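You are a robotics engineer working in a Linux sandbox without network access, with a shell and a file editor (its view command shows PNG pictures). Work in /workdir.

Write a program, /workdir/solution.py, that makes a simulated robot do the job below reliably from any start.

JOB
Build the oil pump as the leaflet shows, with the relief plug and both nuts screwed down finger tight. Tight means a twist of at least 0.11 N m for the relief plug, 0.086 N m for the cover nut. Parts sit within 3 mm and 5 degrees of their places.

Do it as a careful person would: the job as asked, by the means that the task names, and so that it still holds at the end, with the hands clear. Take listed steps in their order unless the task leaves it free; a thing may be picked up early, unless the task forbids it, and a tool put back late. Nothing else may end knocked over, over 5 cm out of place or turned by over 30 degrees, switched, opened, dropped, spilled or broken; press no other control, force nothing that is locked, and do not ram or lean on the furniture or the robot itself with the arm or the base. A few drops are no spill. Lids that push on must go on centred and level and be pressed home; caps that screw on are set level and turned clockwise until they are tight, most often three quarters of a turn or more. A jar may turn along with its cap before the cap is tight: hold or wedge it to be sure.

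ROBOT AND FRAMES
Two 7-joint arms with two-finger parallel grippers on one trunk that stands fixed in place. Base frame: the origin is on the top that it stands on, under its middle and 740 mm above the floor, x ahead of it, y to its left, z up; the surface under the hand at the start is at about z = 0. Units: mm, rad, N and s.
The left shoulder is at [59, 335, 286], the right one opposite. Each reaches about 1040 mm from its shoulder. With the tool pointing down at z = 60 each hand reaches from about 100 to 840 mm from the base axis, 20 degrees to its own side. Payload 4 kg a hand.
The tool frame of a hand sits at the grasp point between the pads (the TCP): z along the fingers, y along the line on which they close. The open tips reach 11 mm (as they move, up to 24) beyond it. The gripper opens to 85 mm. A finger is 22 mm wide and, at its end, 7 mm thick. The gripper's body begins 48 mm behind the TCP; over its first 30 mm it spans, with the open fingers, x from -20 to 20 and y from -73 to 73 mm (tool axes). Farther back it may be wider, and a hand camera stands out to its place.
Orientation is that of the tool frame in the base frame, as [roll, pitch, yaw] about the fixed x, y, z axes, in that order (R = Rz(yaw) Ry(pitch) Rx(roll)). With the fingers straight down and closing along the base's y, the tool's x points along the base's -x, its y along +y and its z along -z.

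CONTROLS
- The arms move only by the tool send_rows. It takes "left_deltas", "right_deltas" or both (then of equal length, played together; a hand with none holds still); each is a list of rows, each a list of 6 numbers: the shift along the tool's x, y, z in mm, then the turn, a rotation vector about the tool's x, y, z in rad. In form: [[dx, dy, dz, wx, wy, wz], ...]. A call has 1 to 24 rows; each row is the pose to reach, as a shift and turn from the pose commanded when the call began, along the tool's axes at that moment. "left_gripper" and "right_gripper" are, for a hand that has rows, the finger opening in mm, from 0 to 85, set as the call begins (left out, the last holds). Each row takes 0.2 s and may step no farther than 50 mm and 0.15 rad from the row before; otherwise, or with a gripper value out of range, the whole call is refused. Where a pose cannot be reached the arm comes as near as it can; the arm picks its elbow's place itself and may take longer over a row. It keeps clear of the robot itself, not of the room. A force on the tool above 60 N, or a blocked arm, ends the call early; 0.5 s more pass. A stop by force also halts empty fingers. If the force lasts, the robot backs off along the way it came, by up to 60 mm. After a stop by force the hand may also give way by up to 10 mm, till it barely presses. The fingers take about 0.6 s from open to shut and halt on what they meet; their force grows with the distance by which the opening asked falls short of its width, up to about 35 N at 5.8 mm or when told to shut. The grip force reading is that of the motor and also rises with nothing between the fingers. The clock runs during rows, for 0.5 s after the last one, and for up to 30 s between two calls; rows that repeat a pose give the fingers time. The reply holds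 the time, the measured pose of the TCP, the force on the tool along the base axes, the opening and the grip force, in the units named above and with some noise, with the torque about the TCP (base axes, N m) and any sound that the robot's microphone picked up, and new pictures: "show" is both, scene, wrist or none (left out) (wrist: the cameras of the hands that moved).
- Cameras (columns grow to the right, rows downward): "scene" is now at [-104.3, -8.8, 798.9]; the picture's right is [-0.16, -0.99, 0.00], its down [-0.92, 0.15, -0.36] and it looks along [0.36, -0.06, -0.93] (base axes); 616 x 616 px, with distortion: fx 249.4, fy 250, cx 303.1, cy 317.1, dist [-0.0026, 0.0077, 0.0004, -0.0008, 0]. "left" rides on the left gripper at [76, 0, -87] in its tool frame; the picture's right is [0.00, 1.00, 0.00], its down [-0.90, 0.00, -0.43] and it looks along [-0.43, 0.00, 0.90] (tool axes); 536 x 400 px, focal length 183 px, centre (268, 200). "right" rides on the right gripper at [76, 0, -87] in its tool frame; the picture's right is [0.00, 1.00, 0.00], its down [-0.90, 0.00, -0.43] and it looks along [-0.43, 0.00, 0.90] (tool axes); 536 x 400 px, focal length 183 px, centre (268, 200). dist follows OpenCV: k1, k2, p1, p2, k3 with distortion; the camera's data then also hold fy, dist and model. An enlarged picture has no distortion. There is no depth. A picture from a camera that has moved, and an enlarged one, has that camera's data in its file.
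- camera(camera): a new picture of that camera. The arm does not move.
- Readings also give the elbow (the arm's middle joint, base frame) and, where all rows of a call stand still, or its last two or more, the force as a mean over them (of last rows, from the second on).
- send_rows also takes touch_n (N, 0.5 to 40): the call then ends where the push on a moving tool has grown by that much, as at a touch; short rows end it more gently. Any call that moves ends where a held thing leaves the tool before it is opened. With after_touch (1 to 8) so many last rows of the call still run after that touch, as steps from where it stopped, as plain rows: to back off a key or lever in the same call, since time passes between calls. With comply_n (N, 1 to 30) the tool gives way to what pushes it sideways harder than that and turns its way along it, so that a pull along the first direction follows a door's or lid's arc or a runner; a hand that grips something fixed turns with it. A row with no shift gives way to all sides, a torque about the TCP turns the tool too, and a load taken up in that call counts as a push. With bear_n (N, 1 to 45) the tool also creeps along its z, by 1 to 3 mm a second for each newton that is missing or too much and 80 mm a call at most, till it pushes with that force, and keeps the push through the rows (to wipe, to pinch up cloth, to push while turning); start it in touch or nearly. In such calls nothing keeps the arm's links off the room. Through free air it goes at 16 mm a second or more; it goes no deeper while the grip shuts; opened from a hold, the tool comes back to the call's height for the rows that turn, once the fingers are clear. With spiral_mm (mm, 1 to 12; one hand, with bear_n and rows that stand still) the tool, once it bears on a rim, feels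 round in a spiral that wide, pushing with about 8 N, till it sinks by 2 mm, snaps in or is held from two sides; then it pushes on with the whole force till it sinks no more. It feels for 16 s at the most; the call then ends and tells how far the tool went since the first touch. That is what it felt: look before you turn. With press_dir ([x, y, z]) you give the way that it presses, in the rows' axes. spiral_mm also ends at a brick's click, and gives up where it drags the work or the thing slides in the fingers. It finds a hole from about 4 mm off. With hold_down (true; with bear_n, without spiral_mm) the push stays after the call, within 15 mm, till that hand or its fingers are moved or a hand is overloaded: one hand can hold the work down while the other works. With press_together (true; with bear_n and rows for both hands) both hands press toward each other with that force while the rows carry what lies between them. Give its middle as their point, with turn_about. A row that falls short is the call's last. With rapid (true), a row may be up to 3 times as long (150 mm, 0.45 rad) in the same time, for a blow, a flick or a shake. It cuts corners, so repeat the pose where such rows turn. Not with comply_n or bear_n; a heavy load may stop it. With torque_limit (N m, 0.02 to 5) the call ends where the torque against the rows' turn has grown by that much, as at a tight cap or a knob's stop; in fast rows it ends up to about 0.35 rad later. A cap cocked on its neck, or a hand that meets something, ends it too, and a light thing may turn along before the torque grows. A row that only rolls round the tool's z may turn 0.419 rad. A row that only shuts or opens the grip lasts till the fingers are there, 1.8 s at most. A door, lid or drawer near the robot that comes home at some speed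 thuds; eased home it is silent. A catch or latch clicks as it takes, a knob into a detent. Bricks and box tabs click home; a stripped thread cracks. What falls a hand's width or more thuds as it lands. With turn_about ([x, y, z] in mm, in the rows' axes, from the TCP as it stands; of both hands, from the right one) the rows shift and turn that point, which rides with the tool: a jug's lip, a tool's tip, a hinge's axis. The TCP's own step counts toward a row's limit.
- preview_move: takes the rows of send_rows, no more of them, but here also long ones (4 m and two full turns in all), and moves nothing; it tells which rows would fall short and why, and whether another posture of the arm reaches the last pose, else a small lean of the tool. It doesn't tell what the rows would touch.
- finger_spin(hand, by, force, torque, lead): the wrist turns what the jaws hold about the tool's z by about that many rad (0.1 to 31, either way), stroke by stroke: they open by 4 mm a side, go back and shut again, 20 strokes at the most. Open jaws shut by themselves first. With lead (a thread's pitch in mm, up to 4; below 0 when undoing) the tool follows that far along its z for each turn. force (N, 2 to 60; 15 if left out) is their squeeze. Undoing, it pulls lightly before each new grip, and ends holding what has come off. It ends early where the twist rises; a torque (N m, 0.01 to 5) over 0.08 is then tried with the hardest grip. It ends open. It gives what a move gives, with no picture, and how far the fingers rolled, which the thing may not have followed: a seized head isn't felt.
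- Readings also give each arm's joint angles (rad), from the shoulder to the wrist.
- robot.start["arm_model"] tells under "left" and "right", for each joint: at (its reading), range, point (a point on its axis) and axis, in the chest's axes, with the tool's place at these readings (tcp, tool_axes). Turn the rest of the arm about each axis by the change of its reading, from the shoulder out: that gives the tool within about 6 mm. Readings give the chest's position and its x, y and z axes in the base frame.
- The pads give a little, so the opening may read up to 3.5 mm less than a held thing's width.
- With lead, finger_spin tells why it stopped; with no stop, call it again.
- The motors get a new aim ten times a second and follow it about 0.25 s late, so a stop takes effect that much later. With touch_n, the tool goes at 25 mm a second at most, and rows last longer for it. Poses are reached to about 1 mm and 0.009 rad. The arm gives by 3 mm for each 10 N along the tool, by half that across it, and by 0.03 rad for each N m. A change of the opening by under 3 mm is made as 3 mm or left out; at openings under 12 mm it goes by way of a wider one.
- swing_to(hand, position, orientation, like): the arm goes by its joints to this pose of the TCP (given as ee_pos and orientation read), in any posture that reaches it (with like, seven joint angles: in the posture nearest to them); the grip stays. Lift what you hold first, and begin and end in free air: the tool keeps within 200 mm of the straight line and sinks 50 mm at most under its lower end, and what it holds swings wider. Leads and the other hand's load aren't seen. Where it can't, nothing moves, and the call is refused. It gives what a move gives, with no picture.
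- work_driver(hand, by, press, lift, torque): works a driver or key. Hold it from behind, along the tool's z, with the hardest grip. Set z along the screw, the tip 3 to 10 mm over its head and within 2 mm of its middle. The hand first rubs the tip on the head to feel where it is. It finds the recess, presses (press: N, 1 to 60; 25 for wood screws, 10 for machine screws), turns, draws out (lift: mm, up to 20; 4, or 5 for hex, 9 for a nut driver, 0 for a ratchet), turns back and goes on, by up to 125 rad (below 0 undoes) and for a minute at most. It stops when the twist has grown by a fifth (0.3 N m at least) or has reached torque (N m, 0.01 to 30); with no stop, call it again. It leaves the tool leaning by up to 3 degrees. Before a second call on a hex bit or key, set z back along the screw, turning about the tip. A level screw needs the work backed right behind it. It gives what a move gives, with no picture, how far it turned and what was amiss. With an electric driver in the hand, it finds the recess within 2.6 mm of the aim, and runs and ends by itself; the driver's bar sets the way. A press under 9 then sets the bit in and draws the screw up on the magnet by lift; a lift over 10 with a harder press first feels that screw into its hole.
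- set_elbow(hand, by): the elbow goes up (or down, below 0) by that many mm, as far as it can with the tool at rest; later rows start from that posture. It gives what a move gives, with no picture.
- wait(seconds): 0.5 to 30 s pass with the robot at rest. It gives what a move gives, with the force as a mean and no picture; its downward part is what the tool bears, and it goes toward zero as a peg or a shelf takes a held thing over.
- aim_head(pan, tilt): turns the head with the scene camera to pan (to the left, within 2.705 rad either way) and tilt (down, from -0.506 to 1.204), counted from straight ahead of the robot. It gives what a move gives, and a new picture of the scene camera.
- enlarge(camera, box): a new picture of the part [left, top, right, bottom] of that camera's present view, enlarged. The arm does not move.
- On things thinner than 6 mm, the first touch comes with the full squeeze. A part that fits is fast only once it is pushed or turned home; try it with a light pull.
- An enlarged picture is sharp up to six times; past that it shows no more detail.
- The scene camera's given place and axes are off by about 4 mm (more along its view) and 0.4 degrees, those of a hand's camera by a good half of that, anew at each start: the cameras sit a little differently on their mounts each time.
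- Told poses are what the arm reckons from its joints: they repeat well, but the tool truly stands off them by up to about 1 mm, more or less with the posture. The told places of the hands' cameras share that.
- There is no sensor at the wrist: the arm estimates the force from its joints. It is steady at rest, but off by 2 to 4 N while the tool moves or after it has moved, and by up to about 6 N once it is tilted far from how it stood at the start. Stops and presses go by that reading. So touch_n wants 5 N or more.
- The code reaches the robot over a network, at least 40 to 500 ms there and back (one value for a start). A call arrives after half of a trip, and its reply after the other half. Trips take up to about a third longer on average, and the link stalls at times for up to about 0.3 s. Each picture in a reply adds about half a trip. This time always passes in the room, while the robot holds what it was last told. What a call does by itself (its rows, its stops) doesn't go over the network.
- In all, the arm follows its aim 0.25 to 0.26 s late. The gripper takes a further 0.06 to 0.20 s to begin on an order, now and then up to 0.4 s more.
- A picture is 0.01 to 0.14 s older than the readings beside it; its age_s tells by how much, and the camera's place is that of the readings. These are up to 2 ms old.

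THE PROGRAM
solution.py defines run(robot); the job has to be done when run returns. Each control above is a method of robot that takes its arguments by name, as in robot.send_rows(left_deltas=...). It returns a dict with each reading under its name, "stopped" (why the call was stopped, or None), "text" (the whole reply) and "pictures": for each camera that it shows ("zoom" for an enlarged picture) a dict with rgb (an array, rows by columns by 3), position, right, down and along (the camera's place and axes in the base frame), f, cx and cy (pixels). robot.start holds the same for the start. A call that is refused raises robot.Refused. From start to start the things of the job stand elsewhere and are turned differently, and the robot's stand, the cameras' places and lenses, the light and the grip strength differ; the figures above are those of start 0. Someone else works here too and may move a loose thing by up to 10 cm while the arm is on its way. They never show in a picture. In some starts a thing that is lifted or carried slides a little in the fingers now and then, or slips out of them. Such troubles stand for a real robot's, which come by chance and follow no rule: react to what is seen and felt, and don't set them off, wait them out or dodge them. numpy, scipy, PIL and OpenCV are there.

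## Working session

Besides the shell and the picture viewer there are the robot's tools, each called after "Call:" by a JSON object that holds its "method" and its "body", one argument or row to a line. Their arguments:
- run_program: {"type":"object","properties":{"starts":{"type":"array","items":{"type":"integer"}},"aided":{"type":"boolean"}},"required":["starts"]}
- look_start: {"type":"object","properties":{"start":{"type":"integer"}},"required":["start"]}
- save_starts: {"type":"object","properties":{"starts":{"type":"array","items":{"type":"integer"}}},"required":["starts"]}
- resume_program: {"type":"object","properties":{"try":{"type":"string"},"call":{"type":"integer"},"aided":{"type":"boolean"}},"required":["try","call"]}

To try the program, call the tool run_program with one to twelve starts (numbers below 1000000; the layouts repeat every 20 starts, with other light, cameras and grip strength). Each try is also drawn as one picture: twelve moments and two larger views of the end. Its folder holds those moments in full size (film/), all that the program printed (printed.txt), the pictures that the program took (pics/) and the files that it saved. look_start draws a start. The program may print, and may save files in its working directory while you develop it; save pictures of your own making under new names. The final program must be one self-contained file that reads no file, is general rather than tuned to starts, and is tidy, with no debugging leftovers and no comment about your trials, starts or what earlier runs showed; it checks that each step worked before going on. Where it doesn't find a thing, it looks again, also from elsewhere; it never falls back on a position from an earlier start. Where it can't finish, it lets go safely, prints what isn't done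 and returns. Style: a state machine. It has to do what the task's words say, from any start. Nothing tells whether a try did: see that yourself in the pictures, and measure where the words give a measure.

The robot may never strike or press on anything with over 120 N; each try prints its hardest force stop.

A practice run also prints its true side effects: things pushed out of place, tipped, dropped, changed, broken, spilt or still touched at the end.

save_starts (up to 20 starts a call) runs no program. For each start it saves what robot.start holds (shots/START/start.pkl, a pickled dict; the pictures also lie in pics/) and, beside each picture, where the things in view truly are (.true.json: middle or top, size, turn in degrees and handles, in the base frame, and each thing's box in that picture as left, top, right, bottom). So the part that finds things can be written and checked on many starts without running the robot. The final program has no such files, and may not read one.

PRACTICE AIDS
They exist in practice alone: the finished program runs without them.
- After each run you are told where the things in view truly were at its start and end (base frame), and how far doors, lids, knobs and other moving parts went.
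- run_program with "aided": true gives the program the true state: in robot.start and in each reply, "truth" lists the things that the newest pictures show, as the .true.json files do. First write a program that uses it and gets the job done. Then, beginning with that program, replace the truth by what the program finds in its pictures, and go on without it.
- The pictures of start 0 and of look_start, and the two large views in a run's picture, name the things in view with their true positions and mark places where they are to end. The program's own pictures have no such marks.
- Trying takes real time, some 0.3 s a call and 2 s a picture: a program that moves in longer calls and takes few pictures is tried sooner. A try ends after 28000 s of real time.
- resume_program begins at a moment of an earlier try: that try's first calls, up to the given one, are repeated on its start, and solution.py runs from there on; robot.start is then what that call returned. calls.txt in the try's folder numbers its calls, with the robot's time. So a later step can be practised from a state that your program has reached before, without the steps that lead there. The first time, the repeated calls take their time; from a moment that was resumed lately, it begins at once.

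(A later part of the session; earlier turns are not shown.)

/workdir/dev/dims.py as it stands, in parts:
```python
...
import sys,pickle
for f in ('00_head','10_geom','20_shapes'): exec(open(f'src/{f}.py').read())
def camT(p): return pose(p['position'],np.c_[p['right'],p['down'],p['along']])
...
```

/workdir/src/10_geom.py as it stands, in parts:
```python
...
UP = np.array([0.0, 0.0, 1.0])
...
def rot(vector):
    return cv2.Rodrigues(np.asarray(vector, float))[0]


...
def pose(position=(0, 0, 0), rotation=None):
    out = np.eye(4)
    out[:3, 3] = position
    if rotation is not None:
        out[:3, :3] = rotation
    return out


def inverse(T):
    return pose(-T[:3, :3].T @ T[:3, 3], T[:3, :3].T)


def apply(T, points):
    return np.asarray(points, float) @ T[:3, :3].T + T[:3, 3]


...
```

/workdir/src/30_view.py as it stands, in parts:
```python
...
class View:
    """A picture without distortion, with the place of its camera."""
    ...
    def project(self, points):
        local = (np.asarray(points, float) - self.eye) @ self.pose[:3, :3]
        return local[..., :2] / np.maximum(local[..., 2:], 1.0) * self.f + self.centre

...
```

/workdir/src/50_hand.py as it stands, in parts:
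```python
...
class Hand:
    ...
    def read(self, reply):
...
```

View /workdir/dev/v.png

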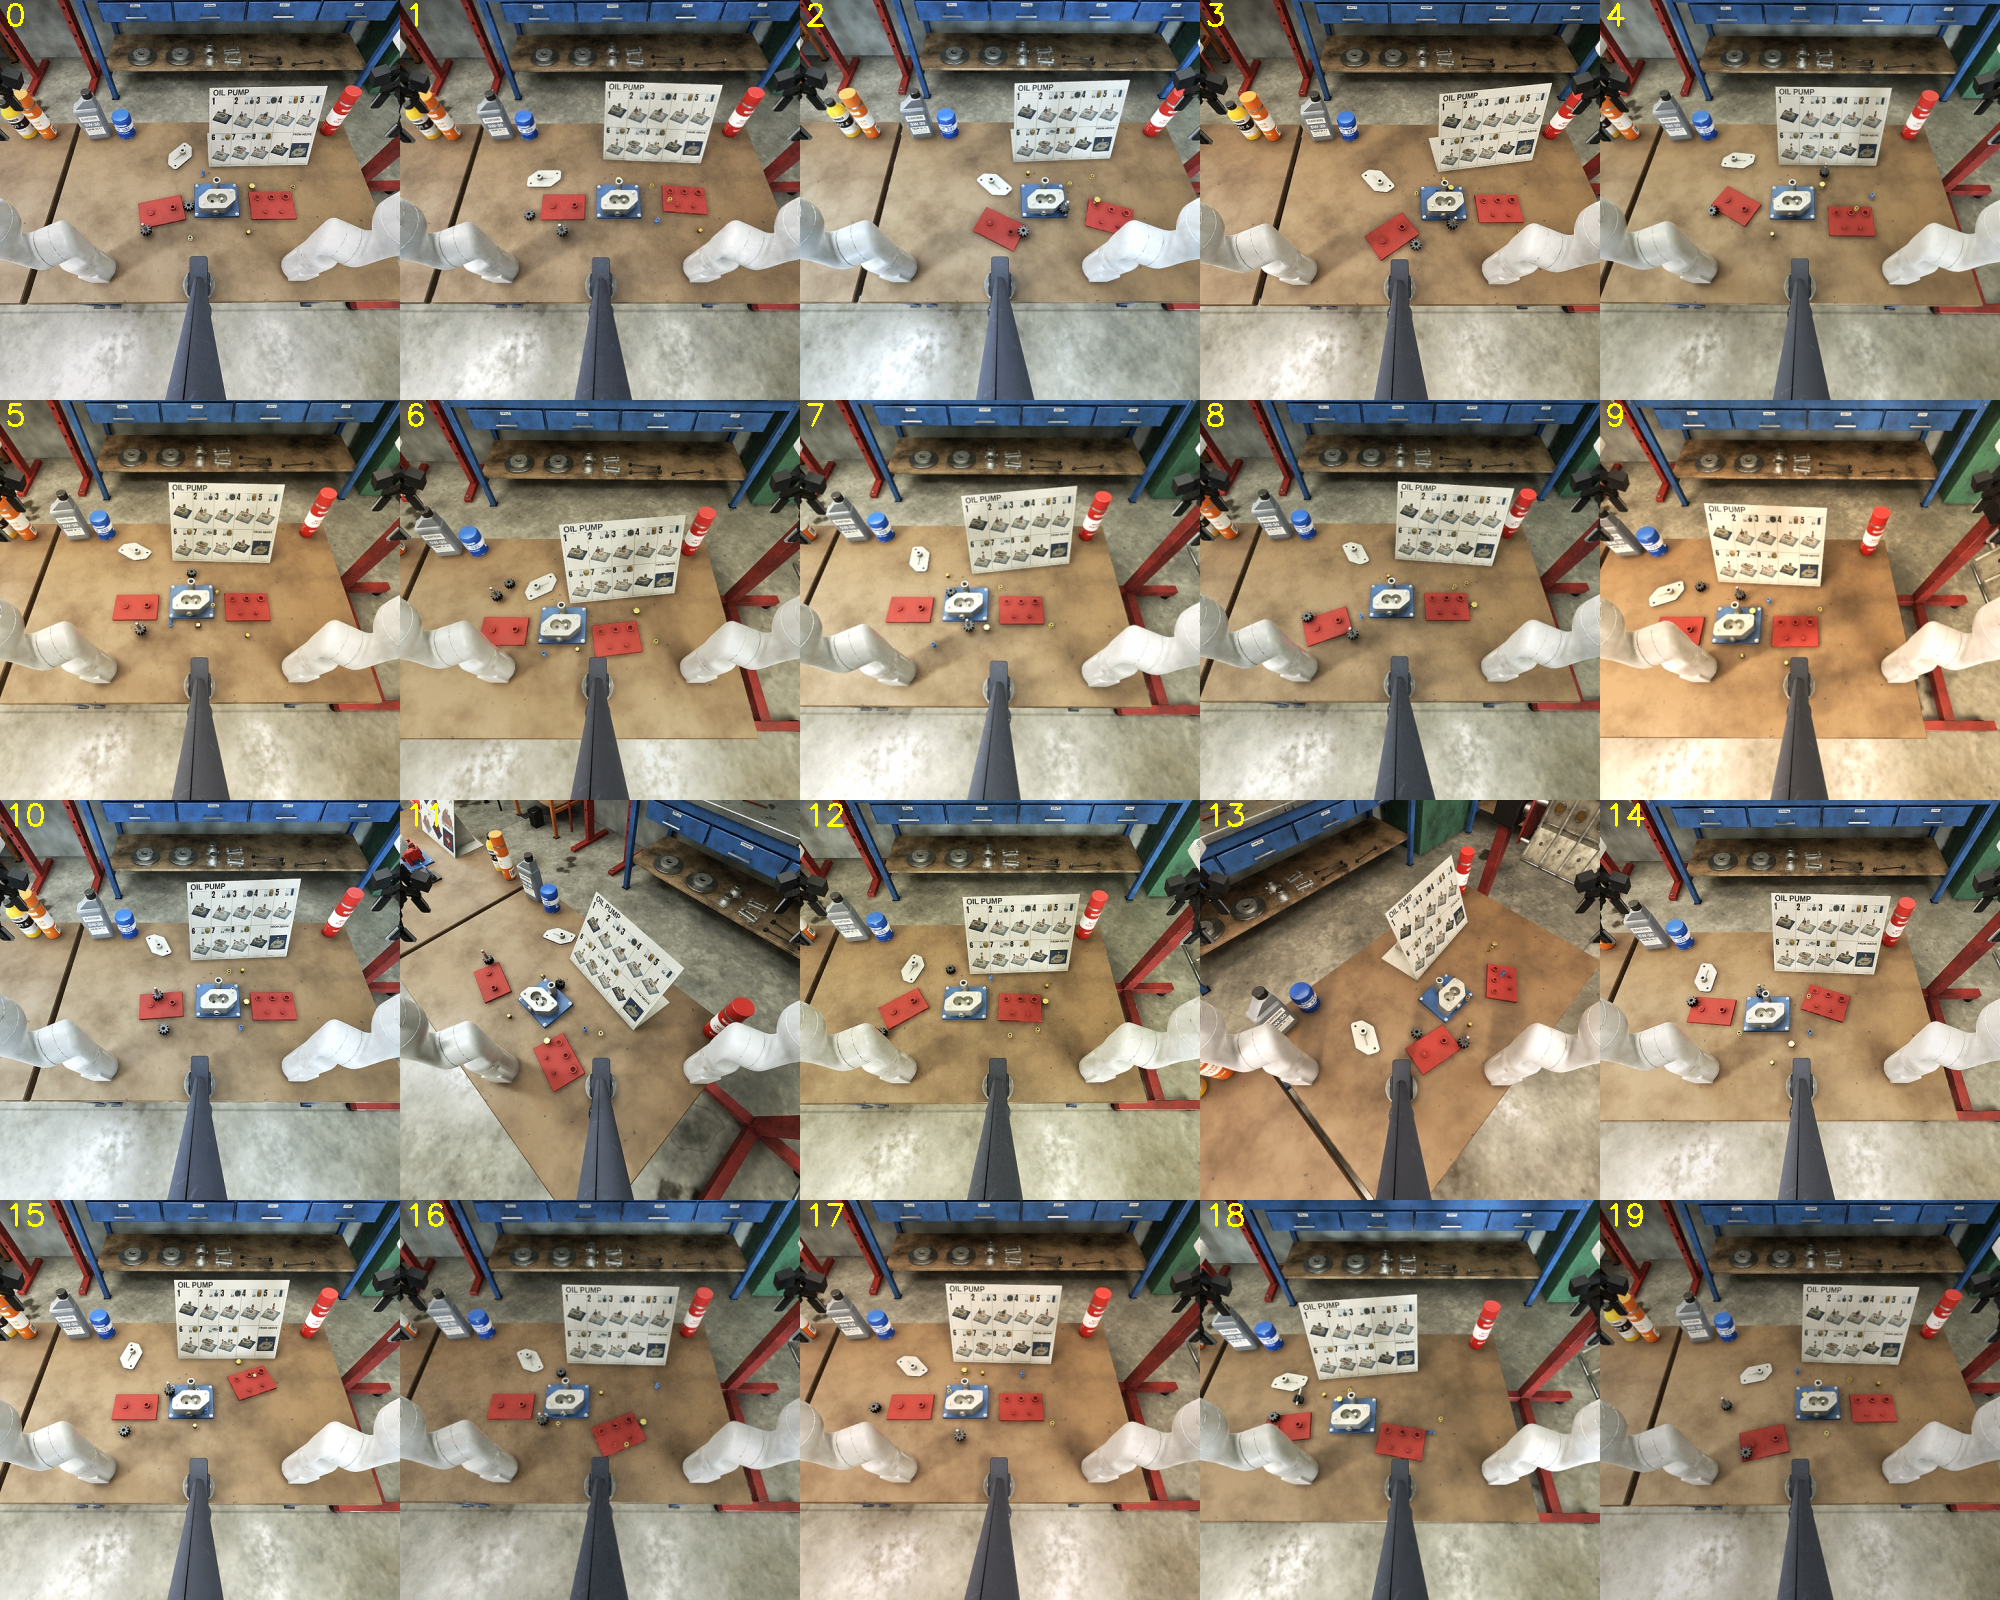

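```bash
cd /workdir && python3 - <<'E'
import pickle,numpy as np,cv2
for f in ('00_head','10_geom','20_shapes','30_view'): exec(open(f'src/{f}.py').read())
rows=[]
for s in range(20):
    d=pickle.load(open(f'data/survey{s}.pkl','rb'))
    vs=[View(t) for t in d['tiles']]
    parts=[t for t in d['truth'] if t['name'].split()[-1] in('gear','plunger','spring','plug','nut')]
    parts.sort(key=lambda t:t['name'])
    row=[]
    for t in parts[:7]:
        best=min(vs,key=lambda v:np.abs(v.project(np.array(t['centre']))-308).max())
        u=best.project(np.array(t['centre']))
        c=cv2.getRectSubPix(best.rgb,(70,70),tuple(map(float,u)))[...,::-1]
        c=cv2.resize(c,(140,140),interpolation=cv2.INTER_CUBIC)
        cv2.putText(c,f"{s} {t['name'].split()[-1] if 'gear' not in t['name'] else t['name'][:5]} {t['tilt']}",(2,12),0,.42,(255,255,255),1)
        row.append(c)
    while len(row)<7: row.append(np.zeros((140,140,3),'u1'))
    rows.append(np.hstack(row))
cv2.imwrite('dev/v.png',np.hstack([np.vstack(rows[:10]),np.vstack(rows[10:])]))
E
```

```text
(no output)
```

View /workdir/dev/v.png

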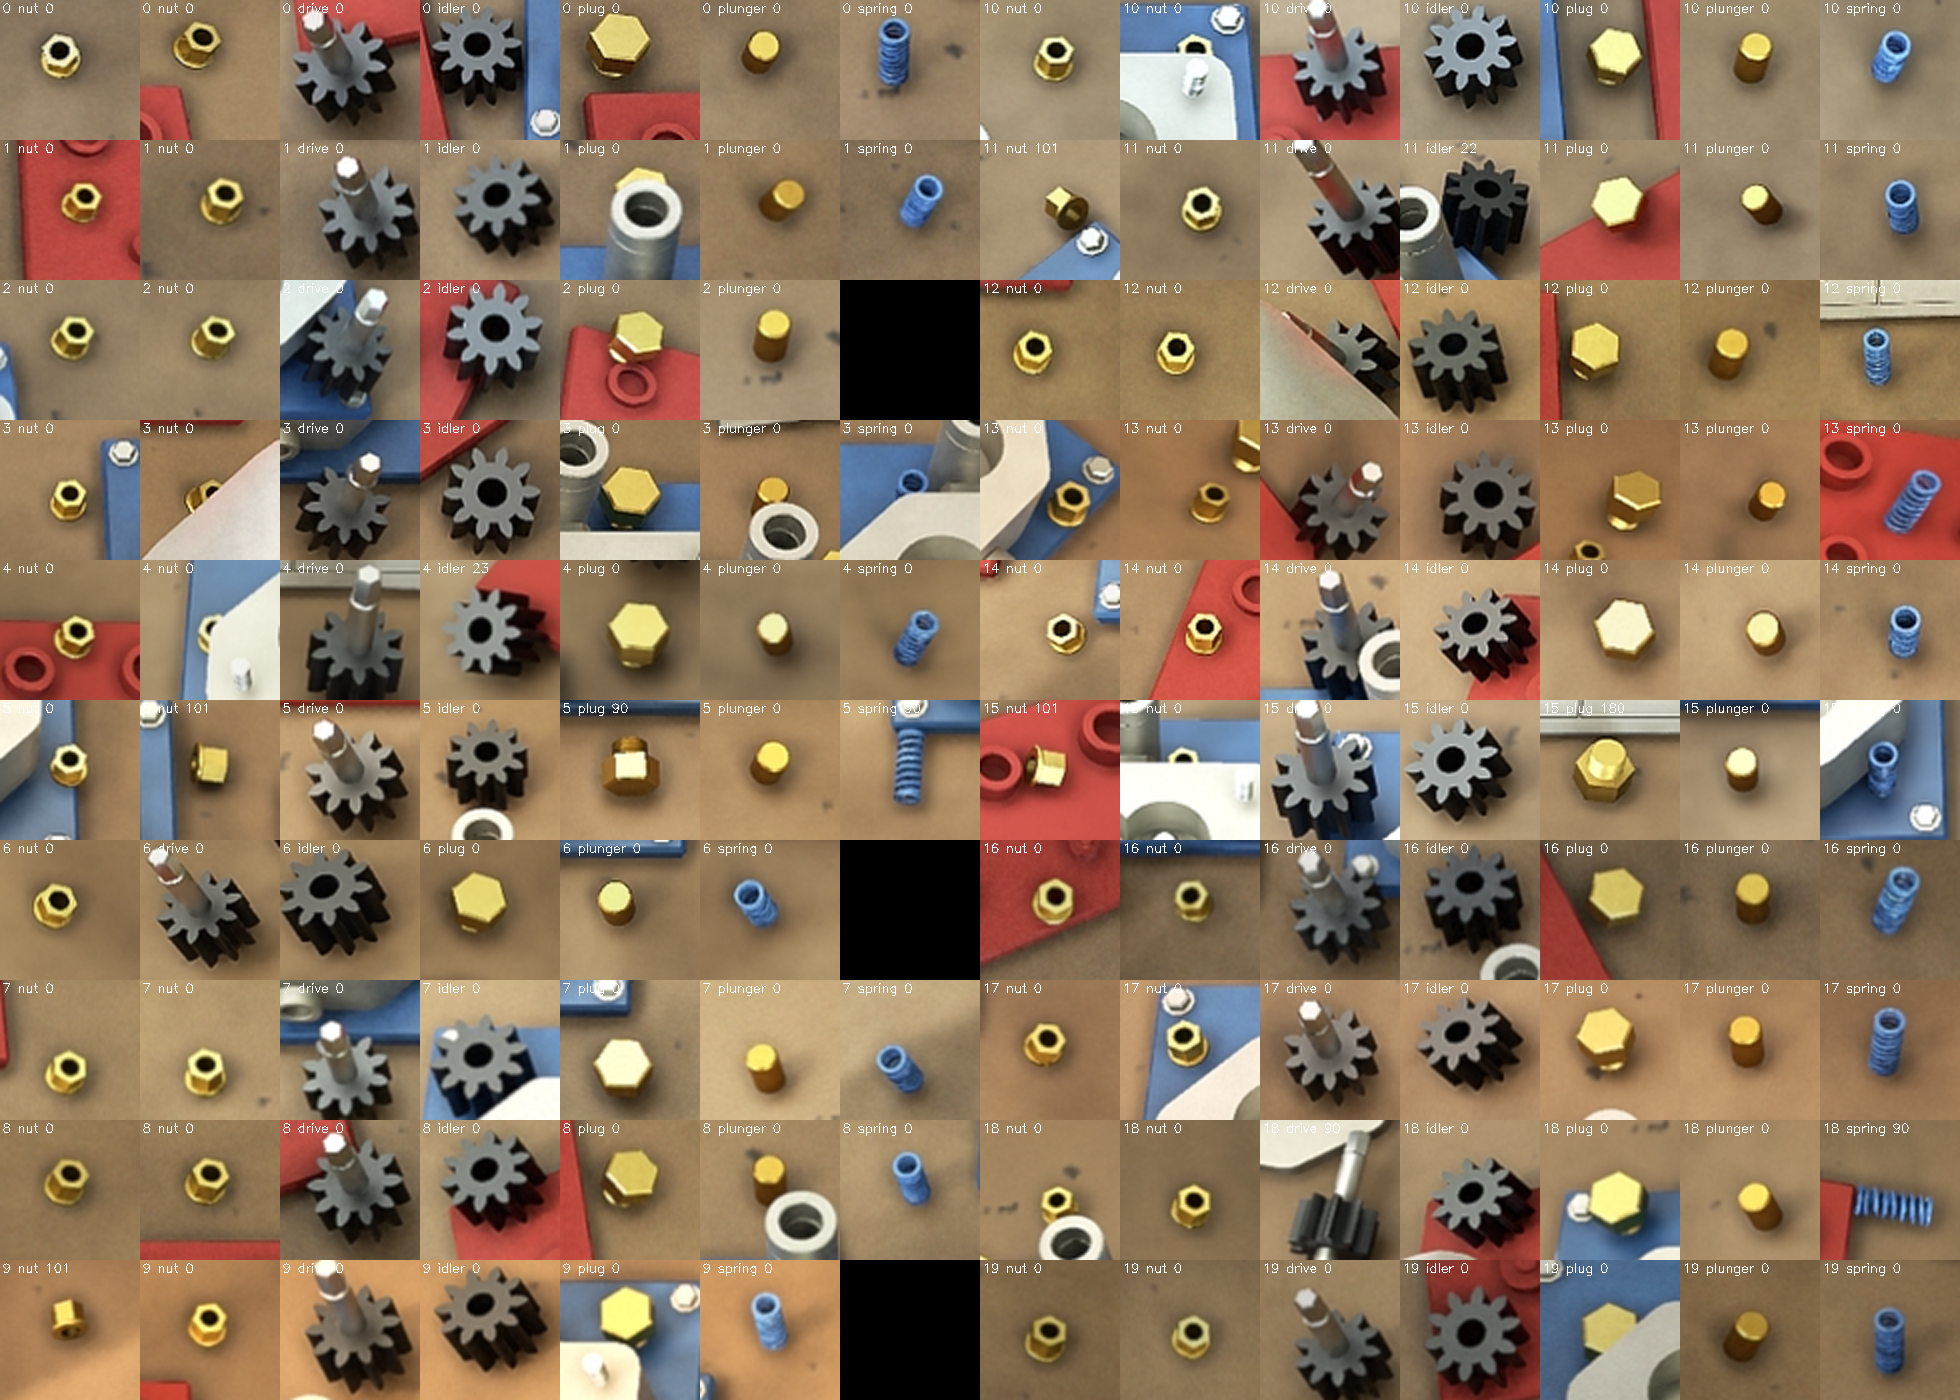

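```bash
cd /workdir && python3 - <<'E'
import pickle,numpy as np,cv2
for f in ('00_head','10_geom','20_shapes','30_view'): exec(open(f'src/{f}.py').read())
def ortho(v,T,hx,hy,z,k=3):
    x,y=np.meshgrid(np.arange(-hx,hx,1/k),np.arange(hy,-hy,-1/k))
    u=v.project(apply(T,np.stack([x,y,0*x+z],-1))).astype('f4')
    return cv2.remap(v.rgb,u[...,0],u[...,1],cv2.INTER_CUBIC)[...,::-1].copy()
rows=[]
for name,ss in (('relief valve holder',(5,7,17,11)),('pump gear holder',(5,7,17,11))):
    row=[]
    for s in ss:
        d=pickle.load(open(f'data/survey{s}.pkl','rb')); vs=[View(t) for t in d['tiles']]
        t=[t for t in d['truth'] if t['name']==name]
        if not t: row.append(np.zeros((400,500,3),'u1')); continue
        t=t[0]; T=pose([*t['centre'][:2],0],rot(UP*np.radians(t['yaw'])))
        best=min(vs,key=lambda v:np.abs(v.project(np.array(t['centre']))-308).max())
        im=ortho(best,T,100,80,10,2.5); print(name,s,t['size'],apply(inverse(T),best.eye).round())
        for g in range(-80,81,20):
            cv2.line(im,(int((g+100)*2.5),0),(int((g+100)*2.5),8),(255,255,255)); cv2.line(im,(0,int((80-g)*2.5)),(8,int((80-g)*2.5)),(255,255,255))
        row.append(im)
    rows.append(np.hstack(row))
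cv2.imwrite('dev/v.png',np.vstack(rows))
d=pickle.load(open(f'data/survey13.pkl','rb'))
print([t for t in d['truth'] if t['name'].split()[-1] not in('gear','plunger','spring','plug','nut')])
st=d['start']; print(st['arm_model']['left']['range'])
E
```

```text
relief valve holder 5 [170.0, 120.0, 22.0] [-185. -391.  805.]
relief valve holder 7 [170.0, 120.0, 22.0] [ -85. -391.  805.]
relief valve holder 17 [170.0, 120.0, 22.0] [ -85. -391.  805.]
pump gear holder 5 [170.0, 110.0, 26.0] [ 245. -391.  805.]
pump gear holder 7 [170.0, 110.0, 26.0] [ 345. -391.  805.]
pump gear holder 17 [170.0, 110.0, 26.0] [ 345. -391.  805.]
pump gear holder 11 [170.0, 110.0, 26.0] [665. 138. 805.]
[{'name': 'pump cover', 'centre': [180.0, 133.0, 14.0], 'size': [136.0, 80.0, 28.0], 'yaw': -163.0, 'tilt': 0, 'foot_top_z': [0.0, 28.0]}, {'name': 'relief valve holder', 'centre': [416.0, -413.0, 11.0], 'size': [170.0, 120.0, 22.0], 'yaw': -11.0, 'tilt': 0, 'foot_top_z': [0.0, 22.0]}, {'name': 'leaflet', 'centre': [653.0, -117.0, 133.0], 'size': [420.0, 193.0, 265.0], 'yaw': -37.0, 'tilt': 0, 'foot_top_z': [0.0, 265.0]}, {'name': 'engine oil bottle', 'centre': [226.0, 438.0, 112.0], 'size': [100.0, 60.0, 224.0], 'yaw': -37.0, 'tilt': 0, 'foot_top_z': [0.0, 224.0]}, {'name': 'oil filter', 'centre': [318.0, 361.0, 55.0], 'size': [82.0, 82.0, 109.0], 'yaw': -45.0, 'tilt': 0, 'foot_top_z': [0.0, 109.0]}, {'name': 'copper grease can', 'centre': [64.0, 601.0, 108.0], 'size': [65.0, 65.0, 215.0], 'yaw': -60.0, 'tilt': 0, 'foot_top_z': [0.0, 215.0]}]
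[[-3.05433, 3.05433], [-2.19911, 2.19911], [-3.05433, 3.05433], [0.03491, 2.53073], [-3.05433, 3.05433], [-2.04204, 2.04204], [-3.05433, 3.05433]]
```

View /workdir/dev/v.png

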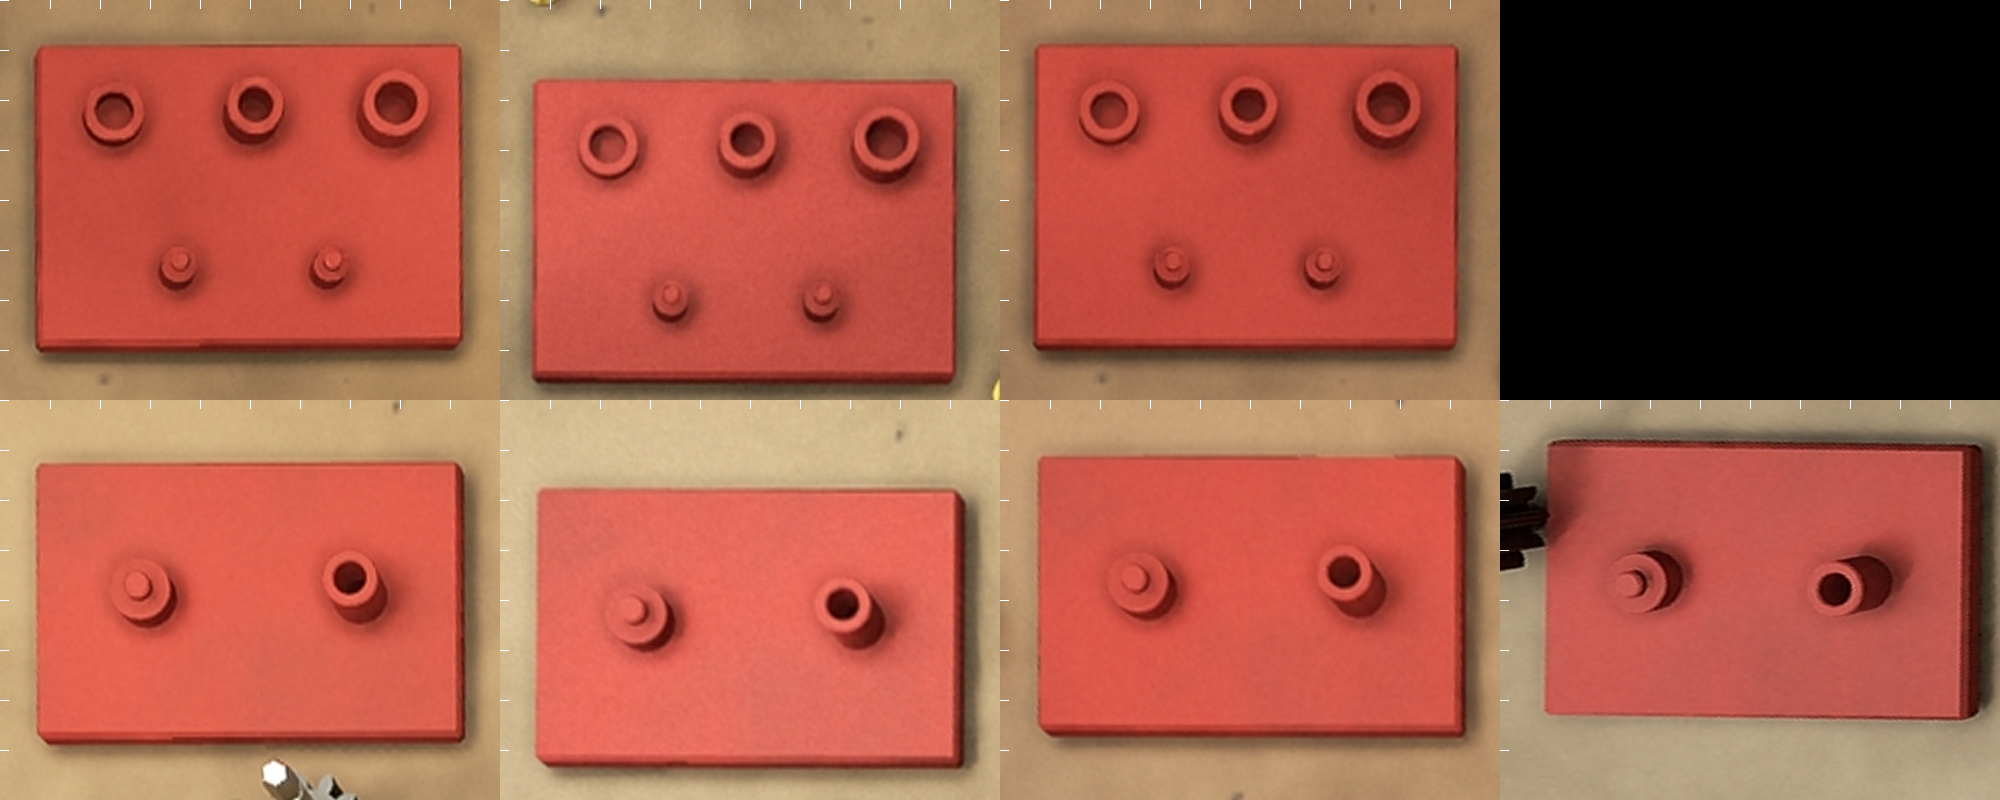

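```bash
cd /workdir && cat > dev/col.py <<'E'
import pickle,numpy as np,cv2
for f in ('00_head','10_geom','20_shapes','30_view'): exec(open(f'src/{f}.py').read())
ims=[]
for s in (0,9,11,13,14,16):
    d=pickle.load(open(f'data/survey{s}.pkl','rb')); vs=[View(t) for t in d['tiles']]
    w=View(d['wide']); x,y=np.meshgrid(np.arange(100,600,10.),np.arange(-400,400,10.)); u=w.project(np.stack([x,y,0*x],-1)).astype('f4')
    px=cv2.remap(w.smooth,u[...,0],u[...,1],1).reshape(-1,3); L=np.log(px+8); ref=np.median(np.c_[L[:,0]-L[:,1],L[:,2]-L[:,1]],0); print(s,ref.round(2),np.median(px,0).round())
    H=np.zeros((500,500),'f4'); C=np.zeros((500,500,3),'f4')
    for v in vs:
        p=v.smooth.reshape(-1,3); L=np.log(p+8); r=L[:,0]-L[:,1]-ref[0]; b=L[:,2]-L[:,1]-ref[1]
        i=np.clip(((b+1.25)*200).astype(int),0,499); j=np.clip(((r+1.0)*200).astype(int),0,499)
        np.add.at(H,(i,j),1); np.add.at(C,(i,j),p)
    im=(C/np.maximum(H,1)[...,None])[...,::-1].astype('u1').copy()
    cs,_=cv2.findContours((cv2.GaussianBlur(H,(0,0),1.5)>15).astype('u1'),1,1); cv2.drawContours(im,cs,-1,(0,255,0))
    for g in range(0,500,50): cv2.line(im,(g,0),(g,6),(255,255,255)); cv2.line(im,(0,g),(6,g),(255,255,255))
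    cv2.drawMarker(im,(200,250),(255,255,255)); ims.append(im)
cv2.imwrite('dev/v.png',np.vstack([np.hstack(ims[:3]),np.hstack(ims[3:])]))
E
python3 dev/col.py
```

```text
0 [ 0.13 -0.2 ] [165. 137. 111.]
9 [ 0.29 -0.4 ] [188. 135.  87.]
11 [ 0.1  -0.19] [166. 148. 121.]
13 [ 0.25 -0.32] [164. 124.  88.]
14 [ 0.19 -0.29] [182. 145. 105.]
16 [ 0.17 -0.27] [127. 103.  77.]
```

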